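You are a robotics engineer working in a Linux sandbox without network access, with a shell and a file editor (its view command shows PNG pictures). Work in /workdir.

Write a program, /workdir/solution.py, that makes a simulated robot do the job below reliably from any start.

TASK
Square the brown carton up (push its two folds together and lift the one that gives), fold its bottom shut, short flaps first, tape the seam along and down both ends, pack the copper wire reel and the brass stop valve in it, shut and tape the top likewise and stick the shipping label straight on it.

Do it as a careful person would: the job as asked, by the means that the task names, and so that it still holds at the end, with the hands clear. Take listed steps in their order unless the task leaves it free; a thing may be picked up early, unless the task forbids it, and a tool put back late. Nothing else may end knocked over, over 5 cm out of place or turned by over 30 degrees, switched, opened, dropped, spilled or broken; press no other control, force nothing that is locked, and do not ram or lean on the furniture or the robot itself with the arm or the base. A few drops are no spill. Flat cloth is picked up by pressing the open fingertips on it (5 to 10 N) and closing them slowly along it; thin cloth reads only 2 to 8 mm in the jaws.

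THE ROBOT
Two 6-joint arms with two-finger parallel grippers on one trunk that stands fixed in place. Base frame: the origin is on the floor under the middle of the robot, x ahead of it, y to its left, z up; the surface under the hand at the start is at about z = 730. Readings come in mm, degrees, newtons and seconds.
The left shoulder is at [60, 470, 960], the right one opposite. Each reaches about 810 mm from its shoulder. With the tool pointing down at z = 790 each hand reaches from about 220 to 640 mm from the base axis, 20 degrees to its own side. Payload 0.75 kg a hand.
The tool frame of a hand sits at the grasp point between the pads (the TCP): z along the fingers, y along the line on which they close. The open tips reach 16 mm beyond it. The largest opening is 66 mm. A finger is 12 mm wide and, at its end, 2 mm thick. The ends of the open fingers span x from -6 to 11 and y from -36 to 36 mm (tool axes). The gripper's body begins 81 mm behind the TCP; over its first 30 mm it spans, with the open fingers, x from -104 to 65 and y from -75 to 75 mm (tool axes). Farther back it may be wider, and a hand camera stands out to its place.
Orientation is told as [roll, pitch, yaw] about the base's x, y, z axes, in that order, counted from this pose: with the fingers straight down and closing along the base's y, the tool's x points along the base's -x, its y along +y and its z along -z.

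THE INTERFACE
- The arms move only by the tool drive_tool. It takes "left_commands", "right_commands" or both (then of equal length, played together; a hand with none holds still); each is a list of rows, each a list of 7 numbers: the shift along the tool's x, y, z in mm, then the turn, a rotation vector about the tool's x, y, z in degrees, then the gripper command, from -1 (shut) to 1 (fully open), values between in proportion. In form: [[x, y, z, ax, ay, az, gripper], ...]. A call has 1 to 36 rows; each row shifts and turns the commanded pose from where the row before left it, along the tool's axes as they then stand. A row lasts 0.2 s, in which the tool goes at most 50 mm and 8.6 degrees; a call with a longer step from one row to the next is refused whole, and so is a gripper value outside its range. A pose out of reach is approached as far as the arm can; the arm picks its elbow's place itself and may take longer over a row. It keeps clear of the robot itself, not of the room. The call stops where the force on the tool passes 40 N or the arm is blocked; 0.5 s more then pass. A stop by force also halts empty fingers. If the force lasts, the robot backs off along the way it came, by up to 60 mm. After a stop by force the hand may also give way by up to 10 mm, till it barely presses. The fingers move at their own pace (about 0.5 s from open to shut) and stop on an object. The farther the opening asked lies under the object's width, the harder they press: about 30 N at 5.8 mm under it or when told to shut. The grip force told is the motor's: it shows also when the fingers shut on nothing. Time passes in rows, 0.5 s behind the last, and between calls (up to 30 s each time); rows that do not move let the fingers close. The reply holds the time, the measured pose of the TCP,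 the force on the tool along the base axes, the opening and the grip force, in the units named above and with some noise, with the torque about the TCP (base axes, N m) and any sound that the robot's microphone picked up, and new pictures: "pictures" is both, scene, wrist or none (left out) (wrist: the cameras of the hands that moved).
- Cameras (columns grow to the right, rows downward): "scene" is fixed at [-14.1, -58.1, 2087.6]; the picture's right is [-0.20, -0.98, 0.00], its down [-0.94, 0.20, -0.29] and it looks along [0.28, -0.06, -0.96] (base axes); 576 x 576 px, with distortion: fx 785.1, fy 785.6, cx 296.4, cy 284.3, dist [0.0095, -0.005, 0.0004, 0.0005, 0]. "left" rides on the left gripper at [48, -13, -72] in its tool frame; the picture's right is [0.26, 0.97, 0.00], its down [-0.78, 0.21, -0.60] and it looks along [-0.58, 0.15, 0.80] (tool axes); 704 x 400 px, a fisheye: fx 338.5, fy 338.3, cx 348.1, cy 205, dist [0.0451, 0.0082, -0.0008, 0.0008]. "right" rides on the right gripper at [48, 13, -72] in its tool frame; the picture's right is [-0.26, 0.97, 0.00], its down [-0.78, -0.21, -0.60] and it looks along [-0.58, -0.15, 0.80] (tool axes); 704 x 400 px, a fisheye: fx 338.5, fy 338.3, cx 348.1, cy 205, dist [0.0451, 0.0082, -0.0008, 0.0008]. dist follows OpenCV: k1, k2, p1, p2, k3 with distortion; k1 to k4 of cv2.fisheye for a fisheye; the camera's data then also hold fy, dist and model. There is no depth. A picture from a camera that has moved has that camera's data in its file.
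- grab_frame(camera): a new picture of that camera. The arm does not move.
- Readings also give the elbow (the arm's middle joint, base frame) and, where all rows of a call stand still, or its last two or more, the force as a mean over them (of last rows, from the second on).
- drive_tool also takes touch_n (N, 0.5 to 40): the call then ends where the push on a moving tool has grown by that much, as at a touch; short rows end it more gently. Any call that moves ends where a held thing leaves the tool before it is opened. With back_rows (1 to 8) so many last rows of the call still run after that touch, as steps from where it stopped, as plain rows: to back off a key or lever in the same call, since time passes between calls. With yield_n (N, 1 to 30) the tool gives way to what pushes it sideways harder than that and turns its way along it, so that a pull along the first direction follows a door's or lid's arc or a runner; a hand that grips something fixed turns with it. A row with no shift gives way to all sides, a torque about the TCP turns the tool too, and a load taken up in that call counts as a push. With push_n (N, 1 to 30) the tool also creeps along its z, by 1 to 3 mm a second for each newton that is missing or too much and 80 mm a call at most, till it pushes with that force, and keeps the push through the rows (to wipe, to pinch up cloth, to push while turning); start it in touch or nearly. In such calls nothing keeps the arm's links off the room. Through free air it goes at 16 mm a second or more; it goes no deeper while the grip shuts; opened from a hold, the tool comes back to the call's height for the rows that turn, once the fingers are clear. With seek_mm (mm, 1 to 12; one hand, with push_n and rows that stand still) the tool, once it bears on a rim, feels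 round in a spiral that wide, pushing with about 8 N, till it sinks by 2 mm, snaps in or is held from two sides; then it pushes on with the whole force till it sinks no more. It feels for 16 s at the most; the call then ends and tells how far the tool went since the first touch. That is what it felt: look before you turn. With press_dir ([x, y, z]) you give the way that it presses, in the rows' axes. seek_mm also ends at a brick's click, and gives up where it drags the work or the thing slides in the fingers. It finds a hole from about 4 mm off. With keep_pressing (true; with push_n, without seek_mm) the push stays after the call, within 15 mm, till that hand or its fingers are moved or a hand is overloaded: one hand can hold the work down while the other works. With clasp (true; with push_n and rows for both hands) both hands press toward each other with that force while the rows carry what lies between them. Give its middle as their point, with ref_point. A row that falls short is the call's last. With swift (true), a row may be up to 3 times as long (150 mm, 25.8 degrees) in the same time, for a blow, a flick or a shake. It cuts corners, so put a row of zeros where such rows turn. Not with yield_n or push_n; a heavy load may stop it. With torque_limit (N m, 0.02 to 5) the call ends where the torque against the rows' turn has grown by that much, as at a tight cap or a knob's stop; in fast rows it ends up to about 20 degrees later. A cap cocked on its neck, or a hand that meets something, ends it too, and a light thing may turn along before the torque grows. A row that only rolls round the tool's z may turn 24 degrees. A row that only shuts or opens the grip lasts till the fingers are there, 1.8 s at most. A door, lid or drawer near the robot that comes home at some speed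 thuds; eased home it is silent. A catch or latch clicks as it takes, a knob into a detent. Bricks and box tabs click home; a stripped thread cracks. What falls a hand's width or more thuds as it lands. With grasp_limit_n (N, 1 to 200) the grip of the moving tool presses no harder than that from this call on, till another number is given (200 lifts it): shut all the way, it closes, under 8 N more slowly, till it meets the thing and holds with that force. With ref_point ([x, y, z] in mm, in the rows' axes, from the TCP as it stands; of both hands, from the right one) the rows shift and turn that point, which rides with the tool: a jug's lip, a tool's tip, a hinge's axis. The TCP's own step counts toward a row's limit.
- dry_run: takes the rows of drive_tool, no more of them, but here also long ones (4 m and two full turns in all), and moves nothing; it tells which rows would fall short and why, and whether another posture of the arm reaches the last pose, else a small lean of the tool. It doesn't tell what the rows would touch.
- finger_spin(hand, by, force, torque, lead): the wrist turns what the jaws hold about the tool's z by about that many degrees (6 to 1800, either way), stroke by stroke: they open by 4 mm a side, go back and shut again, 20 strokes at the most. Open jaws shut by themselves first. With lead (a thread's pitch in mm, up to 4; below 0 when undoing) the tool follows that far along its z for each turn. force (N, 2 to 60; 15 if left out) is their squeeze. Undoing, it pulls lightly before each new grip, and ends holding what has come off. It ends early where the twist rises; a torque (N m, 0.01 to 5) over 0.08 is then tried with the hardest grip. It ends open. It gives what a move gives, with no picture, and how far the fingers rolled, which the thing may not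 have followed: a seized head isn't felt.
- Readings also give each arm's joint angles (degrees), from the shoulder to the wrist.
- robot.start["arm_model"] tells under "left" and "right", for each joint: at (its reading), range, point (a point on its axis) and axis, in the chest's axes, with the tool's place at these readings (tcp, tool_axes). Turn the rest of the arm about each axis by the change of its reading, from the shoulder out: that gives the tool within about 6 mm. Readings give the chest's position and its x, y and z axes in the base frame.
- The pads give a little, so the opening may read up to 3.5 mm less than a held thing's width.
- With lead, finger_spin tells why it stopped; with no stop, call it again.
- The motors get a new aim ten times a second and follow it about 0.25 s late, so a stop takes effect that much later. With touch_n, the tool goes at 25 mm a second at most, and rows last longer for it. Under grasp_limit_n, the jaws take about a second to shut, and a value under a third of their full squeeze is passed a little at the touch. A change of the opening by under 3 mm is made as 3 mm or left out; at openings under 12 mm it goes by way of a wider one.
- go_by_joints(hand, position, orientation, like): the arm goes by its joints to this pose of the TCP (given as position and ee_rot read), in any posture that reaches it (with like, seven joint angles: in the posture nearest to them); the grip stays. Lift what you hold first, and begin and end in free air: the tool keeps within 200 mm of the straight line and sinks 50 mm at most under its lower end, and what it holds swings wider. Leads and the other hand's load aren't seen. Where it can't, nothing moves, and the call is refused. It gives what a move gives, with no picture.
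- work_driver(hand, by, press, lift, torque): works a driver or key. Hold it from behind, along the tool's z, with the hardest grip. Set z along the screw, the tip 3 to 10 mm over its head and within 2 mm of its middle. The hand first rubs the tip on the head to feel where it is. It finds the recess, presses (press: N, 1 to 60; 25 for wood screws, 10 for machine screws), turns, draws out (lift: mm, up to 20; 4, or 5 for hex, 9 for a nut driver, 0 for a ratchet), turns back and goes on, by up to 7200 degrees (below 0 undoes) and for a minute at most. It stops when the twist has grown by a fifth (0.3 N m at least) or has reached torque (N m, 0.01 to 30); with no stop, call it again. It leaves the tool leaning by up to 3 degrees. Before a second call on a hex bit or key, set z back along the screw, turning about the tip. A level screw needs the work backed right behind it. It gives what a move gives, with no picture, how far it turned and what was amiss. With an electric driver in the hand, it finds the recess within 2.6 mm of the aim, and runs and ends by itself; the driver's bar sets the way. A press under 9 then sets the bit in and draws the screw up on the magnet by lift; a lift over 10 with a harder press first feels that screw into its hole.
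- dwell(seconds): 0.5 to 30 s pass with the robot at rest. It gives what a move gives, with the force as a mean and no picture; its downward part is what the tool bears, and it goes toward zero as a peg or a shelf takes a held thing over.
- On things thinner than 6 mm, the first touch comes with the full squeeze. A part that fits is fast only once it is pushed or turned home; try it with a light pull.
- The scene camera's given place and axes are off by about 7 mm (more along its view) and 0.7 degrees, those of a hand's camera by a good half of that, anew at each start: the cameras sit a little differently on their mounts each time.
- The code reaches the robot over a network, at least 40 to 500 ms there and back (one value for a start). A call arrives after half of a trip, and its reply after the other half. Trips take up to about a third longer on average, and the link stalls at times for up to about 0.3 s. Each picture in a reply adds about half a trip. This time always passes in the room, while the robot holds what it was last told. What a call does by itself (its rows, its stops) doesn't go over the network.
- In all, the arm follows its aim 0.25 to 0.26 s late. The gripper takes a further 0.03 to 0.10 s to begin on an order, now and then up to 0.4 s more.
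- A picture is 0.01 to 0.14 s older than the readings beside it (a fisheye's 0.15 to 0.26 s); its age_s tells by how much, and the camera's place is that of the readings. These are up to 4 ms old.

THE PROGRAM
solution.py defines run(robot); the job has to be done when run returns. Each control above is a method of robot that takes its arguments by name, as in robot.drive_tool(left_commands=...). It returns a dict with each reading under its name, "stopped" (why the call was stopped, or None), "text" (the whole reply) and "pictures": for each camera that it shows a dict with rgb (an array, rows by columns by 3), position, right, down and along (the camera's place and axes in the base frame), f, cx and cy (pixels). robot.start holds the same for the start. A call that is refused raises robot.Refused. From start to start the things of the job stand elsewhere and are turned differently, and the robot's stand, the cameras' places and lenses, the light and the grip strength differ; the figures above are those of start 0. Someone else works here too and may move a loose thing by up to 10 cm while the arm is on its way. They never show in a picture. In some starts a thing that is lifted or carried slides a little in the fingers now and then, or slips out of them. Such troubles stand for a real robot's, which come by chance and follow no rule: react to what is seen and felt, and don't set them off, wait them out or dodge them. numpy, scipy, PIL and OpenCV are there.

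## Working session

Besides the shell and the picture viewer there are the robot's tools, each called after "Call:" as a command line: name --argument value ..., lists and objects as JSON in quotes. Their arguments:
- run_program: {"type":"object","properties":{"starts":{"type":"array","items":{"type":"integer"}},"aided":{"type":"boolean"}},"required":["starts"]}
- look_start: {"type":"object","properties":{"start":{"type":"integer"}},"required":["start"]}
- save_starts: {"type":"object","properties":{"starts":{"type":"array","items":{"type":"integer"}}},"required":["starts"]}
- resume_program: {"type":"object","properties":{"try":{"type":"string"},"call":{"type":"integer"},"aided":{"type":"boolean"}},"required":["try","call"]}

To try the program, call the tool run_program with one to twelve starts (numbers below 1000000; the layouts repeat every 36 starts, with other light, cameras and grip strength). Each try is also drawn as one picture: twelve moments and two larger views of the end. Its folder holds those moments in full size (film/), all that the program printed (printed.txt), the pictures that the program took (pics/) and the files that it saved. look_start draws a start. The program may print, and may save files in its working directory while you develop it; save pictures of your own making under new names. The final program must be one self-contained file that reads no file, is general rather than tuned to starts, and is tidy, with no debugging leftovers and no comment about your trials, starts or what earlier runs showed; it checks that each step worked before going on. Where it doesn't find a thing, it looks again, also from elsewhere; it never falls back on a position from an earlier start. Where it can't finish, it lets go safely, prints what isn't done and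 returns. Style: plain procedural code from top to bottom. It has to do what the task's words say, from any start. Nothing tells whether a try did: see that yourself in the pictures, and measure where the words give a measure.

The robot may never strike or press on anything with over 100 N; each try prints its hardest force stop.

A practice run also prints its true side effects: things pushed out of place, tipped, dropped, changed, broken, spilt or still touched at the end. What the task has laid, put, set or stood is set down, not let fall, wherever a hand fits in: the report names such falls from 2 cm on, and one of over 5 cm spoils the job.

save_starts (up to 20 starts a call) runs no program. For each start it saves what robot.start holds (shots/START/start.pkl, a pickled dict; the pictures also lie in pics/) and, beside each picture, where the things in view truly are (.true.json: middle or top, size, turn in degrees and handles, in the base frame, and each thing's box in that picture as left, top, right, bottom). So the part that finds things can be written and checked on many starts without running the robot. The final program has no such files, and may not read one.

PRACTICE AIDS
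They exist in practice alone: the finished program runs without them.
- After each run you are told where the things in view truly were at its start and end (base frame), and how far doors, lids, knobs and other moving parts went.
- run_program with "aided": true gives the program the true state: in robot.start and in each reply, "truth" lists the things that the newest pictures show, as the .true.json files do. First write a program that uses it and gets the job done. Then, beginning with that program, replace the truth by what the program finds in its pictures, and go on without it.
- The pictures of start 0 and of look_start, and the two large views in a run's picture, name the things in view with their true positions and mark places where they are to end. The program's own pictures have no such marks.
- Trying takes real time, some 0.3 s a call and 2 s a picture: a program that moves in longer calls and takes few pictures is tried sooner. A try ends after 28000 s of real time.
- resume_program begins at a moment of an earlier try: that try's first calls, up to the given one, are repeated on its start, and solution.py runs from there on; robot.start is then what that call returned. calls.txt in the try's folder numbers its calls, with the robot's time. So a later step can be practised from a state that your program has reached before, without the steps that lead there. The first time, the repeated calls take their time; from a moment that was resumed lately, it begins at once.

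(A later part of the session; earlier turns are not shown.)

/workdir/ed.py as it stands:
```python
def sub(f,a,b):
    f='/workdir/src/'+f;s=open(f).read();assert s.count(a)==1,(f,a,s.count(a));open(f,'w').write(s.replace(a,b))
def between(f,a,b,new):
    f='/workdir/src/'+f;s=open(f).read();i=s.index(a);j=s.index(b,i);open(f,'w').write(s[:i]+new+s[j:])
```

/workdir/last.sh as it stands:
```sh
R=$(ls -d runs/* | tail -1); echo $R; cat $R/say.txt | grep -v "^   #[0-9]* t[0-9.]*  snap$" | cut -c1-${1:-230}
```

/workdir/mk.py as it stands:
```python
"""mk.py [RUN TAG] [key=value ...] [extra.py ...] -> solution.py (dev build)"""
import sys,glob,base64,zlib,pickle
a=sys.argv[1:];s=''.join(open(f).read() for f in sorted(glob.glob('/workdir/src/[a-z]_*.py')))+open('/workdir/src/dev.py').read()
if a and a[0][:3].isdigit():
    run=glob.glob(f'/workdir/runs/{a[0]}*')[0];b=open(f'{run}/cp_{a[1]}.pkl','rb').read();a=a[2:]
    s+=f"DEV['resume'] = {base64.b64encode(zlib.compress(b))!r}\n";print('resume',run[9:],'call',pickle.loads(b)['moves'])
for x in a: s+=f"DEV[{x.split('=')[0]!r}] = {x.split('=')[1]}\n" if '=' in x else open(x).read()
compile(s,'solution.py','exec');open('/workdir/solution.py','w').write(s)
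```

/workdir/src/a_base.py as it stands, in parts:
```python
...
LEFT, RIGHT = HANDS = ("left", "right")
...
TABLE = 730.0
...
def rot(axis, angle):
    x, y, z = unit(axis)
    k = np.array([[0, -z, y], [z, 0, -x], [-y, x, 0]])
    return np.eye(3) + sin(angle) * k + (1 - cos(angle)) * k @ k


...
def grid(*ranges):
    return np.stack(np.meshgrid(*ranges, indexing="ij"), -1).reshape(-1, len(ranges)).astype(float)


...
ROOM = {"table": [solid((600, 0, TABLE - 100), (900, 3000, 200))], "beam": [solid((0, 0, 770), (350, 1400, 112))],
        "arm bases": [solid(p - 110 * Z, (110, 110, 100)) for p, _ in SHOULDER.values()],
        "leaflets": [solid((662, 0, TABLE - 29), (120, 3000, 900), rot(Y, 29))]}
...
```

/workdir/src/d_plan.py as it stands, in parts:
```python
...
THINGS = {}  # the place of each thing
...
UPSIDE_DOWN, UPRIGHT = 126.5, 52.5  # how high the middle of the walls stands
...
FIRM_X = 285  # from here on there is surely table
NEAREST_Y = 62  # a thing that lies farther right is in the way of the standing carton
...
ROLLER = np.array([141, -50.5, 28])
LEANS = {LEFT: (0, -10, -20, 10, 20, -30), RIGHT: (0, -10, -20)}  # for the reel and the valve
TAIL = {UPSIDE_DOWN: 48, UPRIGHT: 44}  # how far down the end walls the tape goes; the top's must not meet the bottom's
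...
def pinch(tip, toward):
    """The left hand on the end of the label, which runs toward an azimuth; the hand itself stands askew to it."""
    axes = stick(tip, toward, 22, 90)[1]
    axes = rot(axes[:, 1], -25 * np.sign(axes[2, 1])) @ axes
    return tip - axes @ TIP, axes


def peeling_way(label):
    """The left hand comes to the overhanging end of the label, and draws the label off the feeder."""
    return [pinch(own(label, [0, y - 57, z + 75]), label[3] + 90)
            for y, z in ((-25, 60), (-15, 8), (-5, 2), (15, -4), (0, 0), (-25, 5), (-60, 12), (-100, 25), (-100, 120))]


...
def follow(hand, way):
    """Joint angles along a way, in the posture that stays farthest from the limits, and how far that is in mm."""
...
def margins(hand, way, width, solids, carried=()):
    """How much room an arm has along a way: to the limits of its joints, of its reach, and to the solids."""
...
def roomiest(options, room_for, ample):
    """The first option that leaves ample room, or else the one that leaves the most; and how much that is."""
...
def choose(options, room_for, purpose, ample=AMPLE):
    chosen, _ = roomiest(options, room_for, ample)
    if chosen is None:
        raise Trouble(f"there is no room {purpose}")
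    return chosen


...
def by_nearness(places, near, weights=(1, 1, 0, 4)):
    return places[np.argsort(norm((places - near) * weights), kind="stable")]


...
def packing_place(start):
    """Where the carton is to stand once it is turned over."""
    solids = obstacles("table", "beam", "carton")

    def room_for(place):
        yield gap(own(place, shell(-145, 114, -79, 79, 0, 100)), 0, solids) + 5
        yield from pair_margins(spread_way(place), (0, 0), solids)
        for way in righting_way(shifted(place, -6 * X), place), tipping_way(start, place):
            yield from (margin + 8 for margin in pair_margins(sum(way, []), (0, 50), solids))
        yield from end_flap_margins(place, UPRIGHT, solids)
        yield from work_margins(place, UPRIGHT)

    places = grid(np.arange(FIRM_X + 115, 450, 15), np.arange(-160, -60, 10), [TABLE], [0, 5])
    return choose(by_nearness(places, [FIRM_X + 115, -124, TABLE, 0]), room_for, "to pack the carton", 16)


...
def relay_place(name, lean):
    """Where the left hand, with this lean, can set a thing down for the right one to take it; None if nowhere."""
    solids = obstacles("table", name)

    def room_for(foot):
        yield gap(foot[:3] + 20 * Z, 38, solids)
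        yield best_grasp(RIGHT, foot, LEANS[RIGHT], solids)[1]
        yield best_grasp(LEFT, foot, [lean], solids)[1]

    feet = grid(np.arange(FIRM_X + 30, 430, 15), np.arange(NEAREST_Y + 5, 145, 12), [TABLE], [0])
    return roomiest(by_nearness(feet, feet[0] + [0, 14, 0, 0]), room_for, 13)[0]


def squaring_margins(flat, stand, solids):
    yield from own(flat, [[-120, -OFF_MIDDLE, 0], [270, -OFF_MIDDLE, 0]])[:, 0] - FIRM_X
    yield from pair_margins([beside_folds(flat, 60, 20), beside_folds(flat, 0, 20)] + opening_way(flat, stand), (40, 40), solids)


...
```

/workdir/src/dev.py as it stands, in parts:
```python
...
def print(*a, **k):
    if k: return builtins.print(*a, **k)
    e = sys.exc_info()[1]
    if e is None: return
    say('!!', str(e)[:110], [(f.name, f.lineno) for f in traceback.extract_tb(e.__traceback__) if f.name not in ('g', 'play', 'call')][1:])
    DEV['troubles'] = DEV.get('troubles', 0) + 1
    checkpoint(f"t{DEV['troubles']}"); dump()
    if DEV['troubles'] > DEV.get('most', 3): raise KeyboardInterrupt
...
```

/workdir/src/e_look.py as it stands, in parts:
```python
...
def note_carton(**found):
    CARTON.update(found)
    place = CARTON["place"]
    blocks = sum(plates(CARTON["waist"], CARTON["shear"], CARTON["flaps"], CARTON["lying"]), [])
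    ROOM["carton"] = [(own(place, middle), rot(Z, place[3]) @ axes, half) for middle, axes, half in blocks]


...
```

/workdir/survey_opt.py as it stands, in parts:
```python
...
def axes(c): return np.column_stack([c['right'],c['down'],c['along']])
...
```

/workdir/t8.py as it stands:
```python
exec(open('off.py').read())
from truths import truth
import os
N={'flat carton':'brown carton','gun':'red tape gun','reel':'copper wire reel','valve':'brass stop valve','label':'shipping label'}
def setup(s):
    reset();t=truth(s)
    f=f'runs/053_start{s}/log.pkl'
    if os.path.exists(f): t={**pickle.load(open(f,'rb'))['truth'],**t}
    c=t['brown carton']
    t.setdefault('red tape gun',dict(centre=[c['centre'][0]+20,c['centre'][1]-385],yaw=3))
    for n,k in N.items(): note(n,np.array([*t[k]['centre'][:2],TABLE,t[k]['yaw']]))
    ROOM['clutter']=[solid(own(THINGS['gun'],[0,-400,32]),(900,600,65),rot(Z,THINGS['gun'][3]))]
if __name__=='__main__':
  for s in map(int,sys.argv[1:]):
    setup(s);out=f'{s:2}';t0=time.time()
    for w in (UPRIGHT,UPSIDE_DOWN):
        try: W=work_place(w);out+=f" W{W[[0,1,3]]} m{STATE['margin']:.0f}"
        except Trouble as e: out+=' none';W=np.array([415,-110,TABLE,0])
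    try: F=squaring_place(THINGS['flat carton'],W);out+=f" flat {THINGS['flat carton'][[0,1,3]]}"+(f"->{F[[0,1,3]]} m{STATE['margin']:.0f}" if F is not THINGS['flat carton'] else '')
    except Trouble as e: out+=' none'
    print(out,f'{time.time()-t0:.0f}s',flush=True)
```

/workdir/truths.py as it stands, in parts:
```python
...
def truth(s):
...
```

```bash
cd /workdir && export OMP_NUM_THREADS=1 OPENBLAS_NUM_THREADS=1; python3 - <<'EOF'
exec(open('t8.py').read().split('if __name__')[0])
np.set_printoptions(precision=0)
for s in range(36):
    if s==2: continue
    setup(s);W=peeling_way(THINGS['label']);g=list(margins(LEFT,W,26,ROOM['beam']+ROOM['arm bases']))
    note_carton(place=np.array([400,-140,TABLE,5]),waist=UPRIGHT,shear=0,flaps=np.full(4,90.),lying=False)
    c=min(list(margins(LEFT,W,26,ROOM['carton']))[2:])
    if min(g)<30 or c<30: print(s,THINGS['label'],np.array(g),round(c),follow(LEFT,W)[0][0],follow(LEFT,W)[0][-2])
EOF
```

```text
16 [510.  87. 730. -62.] [125.  60.  51.  46.  45.  44.  45.  43.  31.  31.  54.] 5 [ 68.  42.  92. -89.  62.  49.] [ 77.  48.  87. -84.  68.  51.]
18 [513. 153. 730. -75.] [235.  60.  59.  52.  53.  52.  52.  43.  30.  29.  65.] 101 [  60.   28.  121. -118.   52.   71.] [  72.   33.  123. -109.   60.   76.]
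21 [481.  70. 730. -77.] [189.  60.  56.  32.  33.  43.  35.  24.  19.  15.  61.] 35 [  69.   34.  109. -106.   53.   61.] [ 80.  39. 109. -99.  61.  65.]
22 [ 483.  259.  730. -100.] [356.  45.  66.  55.  57.  56.  56.  46.  31.  10.  71.] 302 [ 23.  15. 154. -15. -60. -77.] [ 31.  29. 166.  -5. -84. -82.]
23 [474.  40. 730. -96.] [219.  60.  59.  42.  45.  51.  48.  33.  24.  10.  66.] 73 [  63.   29.  120. -138.   45.   78.] [  74.   32.  127. -130.   55.   83.]
27 [481. 140. 730. -58.] [158.  60.  54.  34.  35.  44.  37.  27.  24.  27.  58.] 26 [ 69.  36. 103. -88.  65.  56.] [ 79.  44.  97. -81.  71.  58.]
28 [496. 212. 730. -93.] [323.  60.  64.  54.  56.  55.  56.  44.  30.  28.  71.] 232 [ 41.  18. 145.  13. -54. -84.] [ 56.  26. 155.  26. -71. -80.]
32 [501. 148. 730. -79.] [250.  60.  60.  45.  48.  52.  51.  36.  26.  28.  66.] 116 [  60.   26.  125. -123.   52.   75.] [  73.   31.  128. -114.   60.   80.]
34 [ 444.  139.  730. -106.] [325.  60.  65.  34.  34.  45.  36.  27.  21.  -6.  64.] 205 [ 48.  18. 146.   6. -54. -82.] [ 61.  26. 156.  18. -72. -79.]
35 [503.  96. 730. -71.] [180.  60.  55.  44.  47.  48.  49.  36.  27.  28.  60.] 31 [  66.   35.  106. -102.   55.   59.] [ 77.  40. 105. -95.  62.  63.]
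```

```bash
cd /workdir && export OMP_NUM_THREADS=1 OPENBLAS_NUM_THREADS=1; cat truths.py; python3 - <<'EOF'
from truths import truth
t=truth(22)
for k,v in t.items():
    if 'carton' not in k: print(k,v['centre'],v.get('size'),v['yaw'])
for s in range(36):
    if s==2: continue
    t=truth(s);b=t.get('motor parts board');print(s,t['shipping label']['centre'][:2],b and (b['centre'][:2],b['yaw']),end='; ')
EOF
```

```text
import json,pickle,sys
def truth(s):
    out={}
    for c in ['scene','left','right']:
        d=json.load(open(f'/workdir/shots/{s}/pics/000_{c}.true.json'))
        for t in d['things']:
            out.setdefault(t['name'],t)
    if 'brown carton' not in out:
        import numpy as np
        w=out.get('brown carton back wall') or out['brown carton left wall'];ax=-np.array(w['axis']);u=np.array([ax[1],-ax[0],0])
        c=np.array(w['pivot'])-(260 if 'back' in w['name'] else 40)*u
        out['brown carton']=dict(name='brown carton',centre=[c[0],c[1],732.],size=[220,101,4],yaw=float(np.degrees(np.arctan2(u[1],u[0]))),tilt=0)
    return out
if __name__=='__main__':
    names={}
    for s in range(36):
        T=truth(s)
        st=pickle.load(open(f'/workdir/shots/{s}/start.pkl','rb'))
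        print('--',s, st['left_position'],st['right_position'],st['chest position'], st['pictures']['scene']['position'])
        for n in T:
            names[n]=names.get(n,0)+1
        for n,t in T.items():
            if n in('brown carton','copper wire reel','brass stop valve','shipping label','label feeder','brown carton inside') or 'tape' in n:
                print('   ',n,t.get('centre',t.get('top')),t.get('size'),t.get('yaw'),t.get('handles',''))
    print(names)
copper wire reel [315.0, 284.0, 749.0] [54.0, 54.0, 38.0] -141.0
brass stop valve [343.0, 160.0, 750.0] [72.0, 32.0, 41.0] -111.0
shipping label [483.0, 259.0, 805.0] [76.0, 114.0, 0.0] -100.0
label feeder [508.0, 254.0, 767.0] [120.0, 118.0, 75.0] -100.0
terminal block [357.0, 383.0, 748.0] [36.0, 18.0, 16.0] -90.0
terminal cover [481.0, 386.0, 751.0] [50.0, 32.0, 22.0] -90.0
shaft cap [419.0, 425.0, 746.0] [22.0, 22.0, 13.0] -90.0
speed knob [543.0, 370.0, 748.0] [24.0, 24.0, 16.0] -90.0
0 [545.0, 59.0] None; 1 [565.0, 255.0] None; 3 [561.0, 100.0] None; 4 [515.0, 105.0] None; 5 [565.0, 136.0] None; 6 [515.0, 105.0] None; 7 [532.0, 183.0] None; 8 [544.0, 120.0] None; 9 [581.0, 180.0] None; 10 [506.0, 201.0] None; 11 [515.0, 155.0] None; 12 [479.0, 286.0] None; 13 [548.0, 258.0] None; 14 [515.0, 155.0] None; 15 [555.0, 148.0] None; 16 [510.0, 87.0] None; 17 [565.0, 155.0] None; 18 [513.0, 153.0] None; 19 [550.0, 119.0] None; 20 [566.0, 201.0] None; 21 [481.0, 70.0] ([450.0, 302.0], -90.0); 22 [483.0, 259.0] None; 23 [474.0, 40.0] None; 24 [489.0, 98.0] None; 25 [564.0, 75.0] ([450.0, 302.0], -90.0); 26 [597.0, 192.0] None; 27 [481.0, 140.0] ([450.0, 402.0], -90.0); 28 [496.0, 212.0] ([400.0, 452.0], -90.0); 29 [474.0, 201.0] None; 30 [515.0, 155.0] None; 31 [543.0, 189.0] None; 32 [501.0, 148.0] None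; 33 [560.0, 114.0] None; 34 [444.0, 139.0] None; 35 [503.0, 96.0] None; 
```

```bash
cd /workdir && export OMP_NUM_THREADS=1 OPENBLAS_NUM_THREADS=1; python3 - <<'EOF'
from ed import *
sub('d_plan.py','rot(axes[:, 1], -25 * np.sign(axes[2, 1])) @ axes','axes @ rot(Y, -18)')
sub('d_plan.py','(-25, 5), (-60, 12), (-100, 25), (-100, 120))]','(-25, 6), (-60, 20), (-100, 45), (-100, 120))]')
sub('d_plan.py','RIGHT: (0, -10, -20)}','RIGHT: (0, -10, -20, -30)}')
sub('d_plan.py','''np.arange(-160, -60, 10), [TABLE], [0, 5])
    return choose(by_nearness(places, [FIRM_X + 115, -124, TABLE, 0])''','''np.arange(-160, -60, 10), [TABLE], [0, 5])
    return choose(by_nearness(places, [FIRM_X + 115, -142, TABLE, 5])''')
between('d_plan.py','    feet = grid(','def squaring_margins','''    feet = grid(np.arange(FIRM_X + 30, 430, 15), np.arange(NEAREST_Y + 5 - 24 * ("carton" in ROOM), 145, 12), [TABLE], [0])
    return roomiest(by_nearness(feet, feet[0] + [0, 14, 0, 0]), room_for, 13)[0]


''')
EOF
(python3 t11.py 0 1 3 4 5 6 7 8 9 10 11 12 13 14 15 16 17 18 > /tmp/a.txt 2>&1 &) ; timeout 560 python3 t11.py 19 20 21 22 23 24 25 26 27 28 29 31 32 33 34 35 > /tmp/b.txt 2>&1; cat /tmp/a.txt /tmp/b.txt
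```

```text
 0 v[411.   3.] L-20 m15>[375.  67.]m13 W25 S18 F15 P[ 400. -140.    5.]16 | v[375.  67.] L0 m15>[315.  43.]m13 R-30 m15 | r[310. 127.] L0 m15>[315.  67.]m13 R-20 m15 14s
 1 W25 S18 F15 P[ 400. -140.    5.]16 | r[317. 237.] L0 m15>[315.  67.]m13 R-20 m15 | v[433. 316.] L0 m15>[315.  67.]m13 R-20 m15 2s
 3 W25 S18 F15 P[ 400. -140.    5.]16 | r[346. 140.] L0 m15>[315.  67.]m13 R-20 m15 | v[481.  74.] L-20 m15>[315.  67.]m13 R-20 m15 4s
 4 v[384.  50.] L0 m15>[315.  67.]m13 W25 S18 F12 P[ 400. -140.    5.]16 | R-20 m15 | r[314. 155.] L0 m15>[315.  67.]m13 R-20 m15 27s
 5 W25 S18 F15 P[ 400. -140.    5.]16 | R-30 m15 | v[496. 127.] L-30 m6>[315.  67.]m13 R-20 m15 8s
 6 v[399.  22.] L0 m15>[315.  67.]m13 W25 S18 F14 P[ 400. -140.    5.]16 | R-20 m15 | r[311. 153.] L0 m15>[315.  67.]m13 R-20 m15 29s
 7 W25 S18 F15 P[ 400. -140.    5.]16 | v[290. 126.] L0 m15>[315.  67.]m13 R-20 m15 | r[379. 207.] L0 m15>[315.  67.]m13 R-20 m15 7s
 8 W25 S18 F15 P[ 400. -140.    5.]16 | R-30 m15 | r[417.  96.] L0 m15>[315.  67.]m13 R-20 m15 22s
 9 W25 S18 F15 P[ 400. -140.    5.]16 | v[396. 148.] L0 m15>[315.  67.]m13 R-20 m15 | r[426. 228.] L0 m15>[315.  67.]m13 R-20 m15 14s
10 W25 S18 F15 P[ 400. -140.    5.]16 | R-20 m15 | v[340. 173.] L0 m15>[315.  67.]m13 R-20 m15 13s
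11 v[477.  59.] L20 m9>[375.  79.]m9 W25 S18 F1 P[ 400. -140.    5.]16 | R-20 m15 | v[375.  79.] L0 m15>[315.  67.]m13 R-20 m15 26s
12 W25 S18 F8 P[ 400. -120.    0.]16 | v[311. 241.] L0 m15>[315. 103.]m13 R-30 m13 | r[316. 343.] L0 m15>[315. 103.]m13 R-30 m13 103s
13 W25 S18 F15 P[ 400. -140.    5.]16 | r[331. 189.] L0 m15>[315.  67.]m13 R-20 m15 | v[443. 182.] L0 m15>[315.  67.]m13 R-20 m15 3s
14 W25 S18 F9 P[ 400. -140.    5.]16 | R-30 m15 | r[420. 150.] L-10 m15>[315.  67.]m13 R-20 m15 22s
19 W25 S18 F15 P[ 400. -140.    5.]16 | R-30 m14 | r[348. 133.] L0 m15>[315.  67.]m13 R-20 m15 12s
20 W25 S18 F15 P[ 400. -130.    0.]16 | v[360. 265.] L0 m15>[315.  79.]m13 R-30 m15 | r[453. 223.] L0 m15>[315.  79.]m13 R-30 m15 19s
21 v[312. -28.] L0 m15>[315.  67.]m13 W25 S13 F8 P[ 400. -140.    5.]16 | R-20 m15 | r[377. 134.] L0 m15>[315.  67.]m13 R-20 m15 55s
22 W25 S18 F15 P[ 400. -140.    5.]16 | v[343. 160.] L0 m15>[315.  67.]m13 R-20 m15 | r[315. 284.] L0 m15>[315.  67.]m13 R-20 m15 19s
23 r[310.  20.] L0 m15>[315.  79.]m13 W25 S8 F9 P[ 400. -140.    5.]16 | R-20 m15 | v[511. 145.] L0 m15>[315.  67.]m13 R-20 m15 16s
24 W25 S18 F15 P[ 400. -140.    5.]16 | R-20 m15 | v[366. 101.] L0 m15>[315.  67.]m13 R-20 m15 7s
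25 r[310.  -6.] L0 m15>[315.  79.]m13 W25 S18 F15 P[ 400. -140.    5.]16 | R-20 m15 | v[398. 142.] L0 m15>[315.  67.]m13 R-20 m15 6s
26 W25 S18 F15 P[ 400. -140.    5.]16 | r[484. 192.] L0 m15>[315.  67.]m13 R-20 m15 | v[427. 304.] L0 m15>[315.  67.]m13 R-20 m15 3s
27 W25 S18 F15 P[ 400. -140.    5.]16 | v[350. 100.] L0 m15>[315.  67.]m13 R-20 m15 | r[326. 229.] L0 m15>[315.  67.]m13 R-20 m15 58s
28 W25 S18 F15 P[ 400. -120.    5.]16 | v[405. 161.] L0 m15>[315.  79.]m13 R-30 m14 | r[290. 250.] L0 m15>[315.  79.]m13 R-30 m14 47s
29 W25 S18 F9 P[ 400. -140.    5.]16 | v[350. 123.] L0 m15>[315.  67.]m13 R-20 m15 | r[314. 221.] L0 m15>[315.  67.]m13 R-20 m15 19s
31 W25 S18 F15 P[ 400. -140.    5.]16 | r[345. 151.] L0 m15>[315.  67.]m13 R-20 m15 | v[452.  94.] L0 m15>[315.  67.]m13 R-20 m15 3s
32 r[470.  30.] L-30 m14>[420.  67.]m3 W25 S18 F15 P[ 400. -140.    5.]16 | R-30 m15 | r[420.  67.] L0 m15>[315.  67.]m13 R-20 m15 10s
33 W25 S18 F13 P[ 400. -140.    5.]16 | v[399. 126.] L0 m15>[315.  67.]m13 R-20 m15 | r[369. 243.] L0 m15>[315.  67.]m13 R-20 m15 26s
34 'NoneType' object is not subscriptable 0s
35 W25 S18 F15 P[ 400. -140.    5.]16 | v[286. 129.] L0 m15>[315.  67.]m13 R-20 m15 | r[299. 242.] L0 m15>[315.  67.]m13 R-20 m15 22s
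```

```bash
cd /workdir && python3 mk.py 088 6 most=1
```

```text
resume runs/088_start3 call 246
```

Call:
resume_program --try "088_start3" --call 246 --aided true

```text
start 3: the program ran to its end; ended at 1048 s after 128 calls; force stops 2, the hardest at 41 N; side effects: carton back top is still touched; carton front top is still touched; picture: runs/090_start3/film.png
truly, at the start (base frame, mm): brown carton middle [389.0, -171.0, 732.0], turned -86.0 degrees; copper wire reel middle [346.0, 140.0, 749.0], turned 105.0 degrees; brown carton inside top [344.0, -174.0, 808.0], turned -86.0 degrees; brass stop valve middle [481.0, 74.0, 750.0], turned -79.0 degrees; shipping label middle [561.0, 100.0, 805.0], turned -86.0 degrees; brown carton left wall middle [386.0, -135.0, 738.0], turned to 2.0 degrees (shut 90.0, open 0.0); brown carton left top flap middle [471.0, -130.0, 738.0], turned to 0.0 degrees (shut 90.0, open 0.0); brown carton front top flap middle [477.0, -165.0, 732.0], turned to 0.0 degrees (shut 90.0, open 0.0); brown carton back wall middle [399.0, -320.0, 741.0], turned to 178.0 degrees (shut 90.0, open 0.0); brown carton left bottom flap middle [302.0, -141.0, 738.0], turned to 0.0 degrees (shut 90.0, open 0.0); brown carton front bottom flap middle [300.0, -176.0, 732.0], turned to 0.0 degrees (shut 90.0, open 0.0); brown carton back top flap middle [487.0, -314.0, 741.0], turned to 0.0 degrees (shut 90.0, open 0.0); terminal block middle [357.0, 283.0, 748.0], turned -90.0 degrees; terminal cover middle [481.0, 286.0, 751.0], turned -90.0 degrees; brown carton back bottom flap middle [310.0, -326.0, 741.0], turned to 0.0 degrees (shut 90.0, open 0.0); shaft cap middle [419.0, 325.0, 746.0], turned -90.0 degrees
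truly, at the end (base frame, mm): brown carton middle [425.0, -53.0, 782.0], turned 1.0 degrees; copper wire reel middle [469.0, -129.0, 756.0], turned -128.0 degrees; brown carton inside top [426.0, -129.0, 738.0], turned 1.0 degrees; brass stop valve middle [386.0, -128.0, 757.0], turned 48.0 degrees; shipping label middle [561.0, 100.0, 805.0], turned -86.0 degrees; brown carton front top flap middle [426.0, -63.0, 870.0], turned to 15.5 degrees (shut 90.0, open 0.0); brown carton back top flap middle [427.0, -195.0, 869.0], turned to 17.4 degrees (shut 90.0, open 0.0); brown carton left top flap middle [353.0, -131.0, 832.0], turned to 85.9 degrees (shut 90.0, open 0.0); brown carton back wall middle [427.0, -206.0, 782.0], turned to 90.0 degrees (shut 90.0, open 0.0); brown carton right top flap middle [501.0, -128.0, 835.0], turned to 80.9 degrees (shut 90.0, open 0.0); brown carton left wall middle [315.0, -131.0, 782.0], turned to 90.0 degrees (shut 90.0, open 0.0); brown carton back bottom flap middle [427.0, -168.0, 732.0], turned to 90.0 degrees (shut 90.0, open 0.0); brown carton front bottom flap middle [426.0, -91.0, 732.0], turned to 90.0 degrees (shut 90.0, open 0.0); brown carton right bottom flap middle [500.0, -128.0, 735.0], turned to 89.7 degrees (shut 90.0, open 0.0); label feeder middle [587.0, 102.0, 767.0], turned -86.0 degrees; terminal block middle [357.0, 283.0, 748.0], turned -90.0 degrees
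truly, parts that move: brown carton left wall turns from 90 (shut) to 0 (open) degrees: 2 at the start, 2 to 90 on the way, 90 at the end; brown carton left top flap turns from 90 (shut) to 0 (open) degrees: 0 at the start, 0 to 144.5 on the way, 85.9 at the end; brown carton front top flap turns from 90 (shut) to 0 (open) degrees: 0 at the start, -25.3 to 18.5 on the way, 15.5 at the end; brown carton back wall turns from 90 (shut) to 0 (open) degrees: 178 at the start, 90 to 178 on the way, 90 at the end; brown carton left bottom flap turns from 90 (shut) to 0 (open) degrees: 0 at the start, 0 to 90 on the way, 89.7 at the end; brown carton front bottom flap turns from 90 (shut) to 0 (open) degrees: 0 at the start, 0 to 90.3 on the way, 90 at the end; brown carton back top flap turns from 90 (shut) to 0 (open) degrees: 0 at the start, -28.3 to 19.8 on the way, 17.4 at the end; brown carton back bottom flap turns from 90 (shut) to 0 (open) degrees: 0 at the start, 0 to 90.2 on the way, 90 at the end
```

```bash
cd /workdir && ./last.sh
```

```text
runs/090_start3
== 6 call 246 t692.1
   look_inside #248 {} [np.float64(0.16), np.float64(0.18)] true [([383.0, 87.0, 749.0], 0), ([481.0, 74.0, 750.0], 0)]
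   relay_place #248 [315. 103.   0.] m12
   spot reel [386.  89. -16.] err [2.7, 2.2, 67.4] sc 0.69
   spot reel [386.  89. -30.] err [2.7, 2.2, 53.1] sc 0.69
   pick #257 w 52.6 65.5
   relay_place #257 [315. 103.   0.] m12
   set_down #262 w 65.8 65.5
   spot reel [315. 102. -23.] err [1.0, -0.6, 66.3] sc 0.72
   spot reel [314. 103.  -4.] err [0.4, 0.0, 85.4] sc 0.60
   pick #271 w 65.8 53.2
   set_down #276 w 65.8 65.8
   relay_place #276 [315. 103.   0.] m12
   spot valve [483.  74. 104.] err [2.0, 0.1, 2.7] sc 0.86
   spot valve [484.  74.  96.] err [2.6, 0.1, -5.3] sc 0.93
   pick #285 w 31.1 65.8
   relay_place #285 [315. 103.   0.] m12
   set_down #290 w 47.0 65.8
   spot valve [312. 103.  98.] err [2.2, 0.0, -3.3] sc 0.73
   spot valve [312. 103. 101.] err [2.2, 0.0, -0.3] sc 0.89
   pick #299 w 47.0 31.1
   set_down #304 w 47.0 46.8
   look_inside #306 {'reel': 44, 'valve': -37} [np.float64(0.71), np.float64(0.84)] true [([441.0, -121.0, 756.0], 0), ([355.0, -119.0, 758.0], 12)]
   seen True [399.3, -119.7] yaw 0.3 sh 0 fl [  0.  -2. -26. -28.] sc 0.42 err [2.8, 1.3, 0.3] true sh -0 [  1.   0. -25. -28.] z52
== 7 call 310 t865.0
   #313 t885.5 stopped in row 3 (right hand): the held thing left the tool; the commanded pose is now the measured one 
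   seen True [398.6, -119.7] yaw -0.1 sh 0 fl [  0.  87. -26. -28.] sc 0.48 err [4.1, 1.3, -0.1] true sh -0 [  1.  86. -25. -28.] z52
   seen True [398.0, -120.2] yaw -0.3 sh 0 fl [ 82.  87. -26. -28.] sc 0.48 err [4.0, 1.3, -0.3] true sh -1 [ 81.  86. -25. -28.] z52
== 8 call 332 t942.8
!! moved #334 copper wire reel [437.0, -122.0, 756.0] -130.0 -> [453.0, -125.0, 756.0] -129.0 tilt 0 hand 177
!! moved #334 brass stop valve [354.0, -120.0, 757.0] 47.0 -> [370.0, -124.0, 757.0] 48.0 tilt 10 hand 147
   #334 t961.2 stopped in row 21 (left hand): the force on the tool passed its limit at 41 N (the readings are from after the stop); th 
!! a move was cut short (stopped in row 21 (left hand): the force on the tool passed its limit at 41 N (the readi [('tape_seam', 1697), ('fold_side_flaps', 1584), ('go', 281)]
== t1 call 336 t963.2
   seen True [414.5, -124.3] yaw 0.7 sh 0 fl [82. 87.  1.  4.] sc 0.41 err [4.0, 0.7, 0.7] true sh 0 [81. 86.  3.  4.] z52
   spot gun [ 466. -546.   -7.] err [8.2, 0.7, 0.9] sc 0.70
   spot label [564. 102. -86.] err [3.0, 1.5, 0.4] sc 0.84
!! moved #372 copper wire reel [453.0, -125.0, 756.0] -129.0 -> [469.0, -129.0, 756.0] -128.0 tilt 0 hand 175
!! moved #372 brass stop valve [370.0, -124.0, 757.0] 48.0 -> [386.0, -128.0, 757.0] 48.0 tilt 10 hand 147
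   #372 t1045.4 stopped in row 16 (left hand): the force on the tool passed its limit at 41 N (the readings are from after the stop); th 
!! a move was cut short (stopped in row 16 (left hand): the force on the tool passed its limit at 41 N (the readi [('tape_seam', 1697), ('fold_side_flaps', 1584), ('go', 281)]
== t2 call 374 t1047.4
ERR KeyboardInterrupt() [('accomplish', 1884), ('print', 1999)]
== err call 374 t1047.4
```

```bash
cd /workdir; ls; wc src/*.py
```

```text
cam.py
cases.py
col.py
dv.py
e10.py
e11.py
e11b.py
e12.py
e13.py
e14.py
e15.py
e16.py
e17.py
e18.py
e19.py
e2.py
e20.py
e21.py
e22.py
e23.py
e24.py
e25.py
e26.py
e27.py
e28.py
e29.py
e3.py
e30.py
e31.py
e32.py
e33.py
e34.py
e35.py
e36.py
e37.py
e38.py
e39.py
e4.py
e5.py
e6.py
e7.py
e8.py
e9.py
ed.py
explore1.py
fake.py
fake2.py
fliplib.py
gunlib.py
kfit.py
kin.py
last.sh
lay.py
lib0.py
lib1.py
lib2.py
mk.py
mk.sh
mk2.sh
mont.py
off.py
pics
runs
sag.py
sag2.py
sfm.py
shots
sm.py
solution.py
src
src_084
start0
stiff.py
survey_opt.py
survey_opt2.py
t.py
t1.py
t10.py
t11.py
t12.py
t13.py
t14.py
t15.py
t16.py
t17.py
t18.py
t19.py
t2.py
t20.py
t21.py
t22.py
t23.py
t24.py
t25.py
t26.py
t27.py
t28.py
t3.py
t4.py
t5.py
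t6.py
t7.py
t8.py
t9.py
tl.py
truths.py
v
x1.py
x10.py
x2.py
x3.py
x4.py
x5.py
x6.py
x7.py
x8.py
x9.py
  435  2627 19004 src/a_base.py
  186  1098  9302 src/b_camera.py
  173  1237  8902 src/c_find.py
  461  3668 23695 src/d_plan.py
  109   876  7663 src/dev.py
  170  1190  8736 src/e_look.py
  479  1948 17889 src/f_job.py
 2013 12644 95191 total
```

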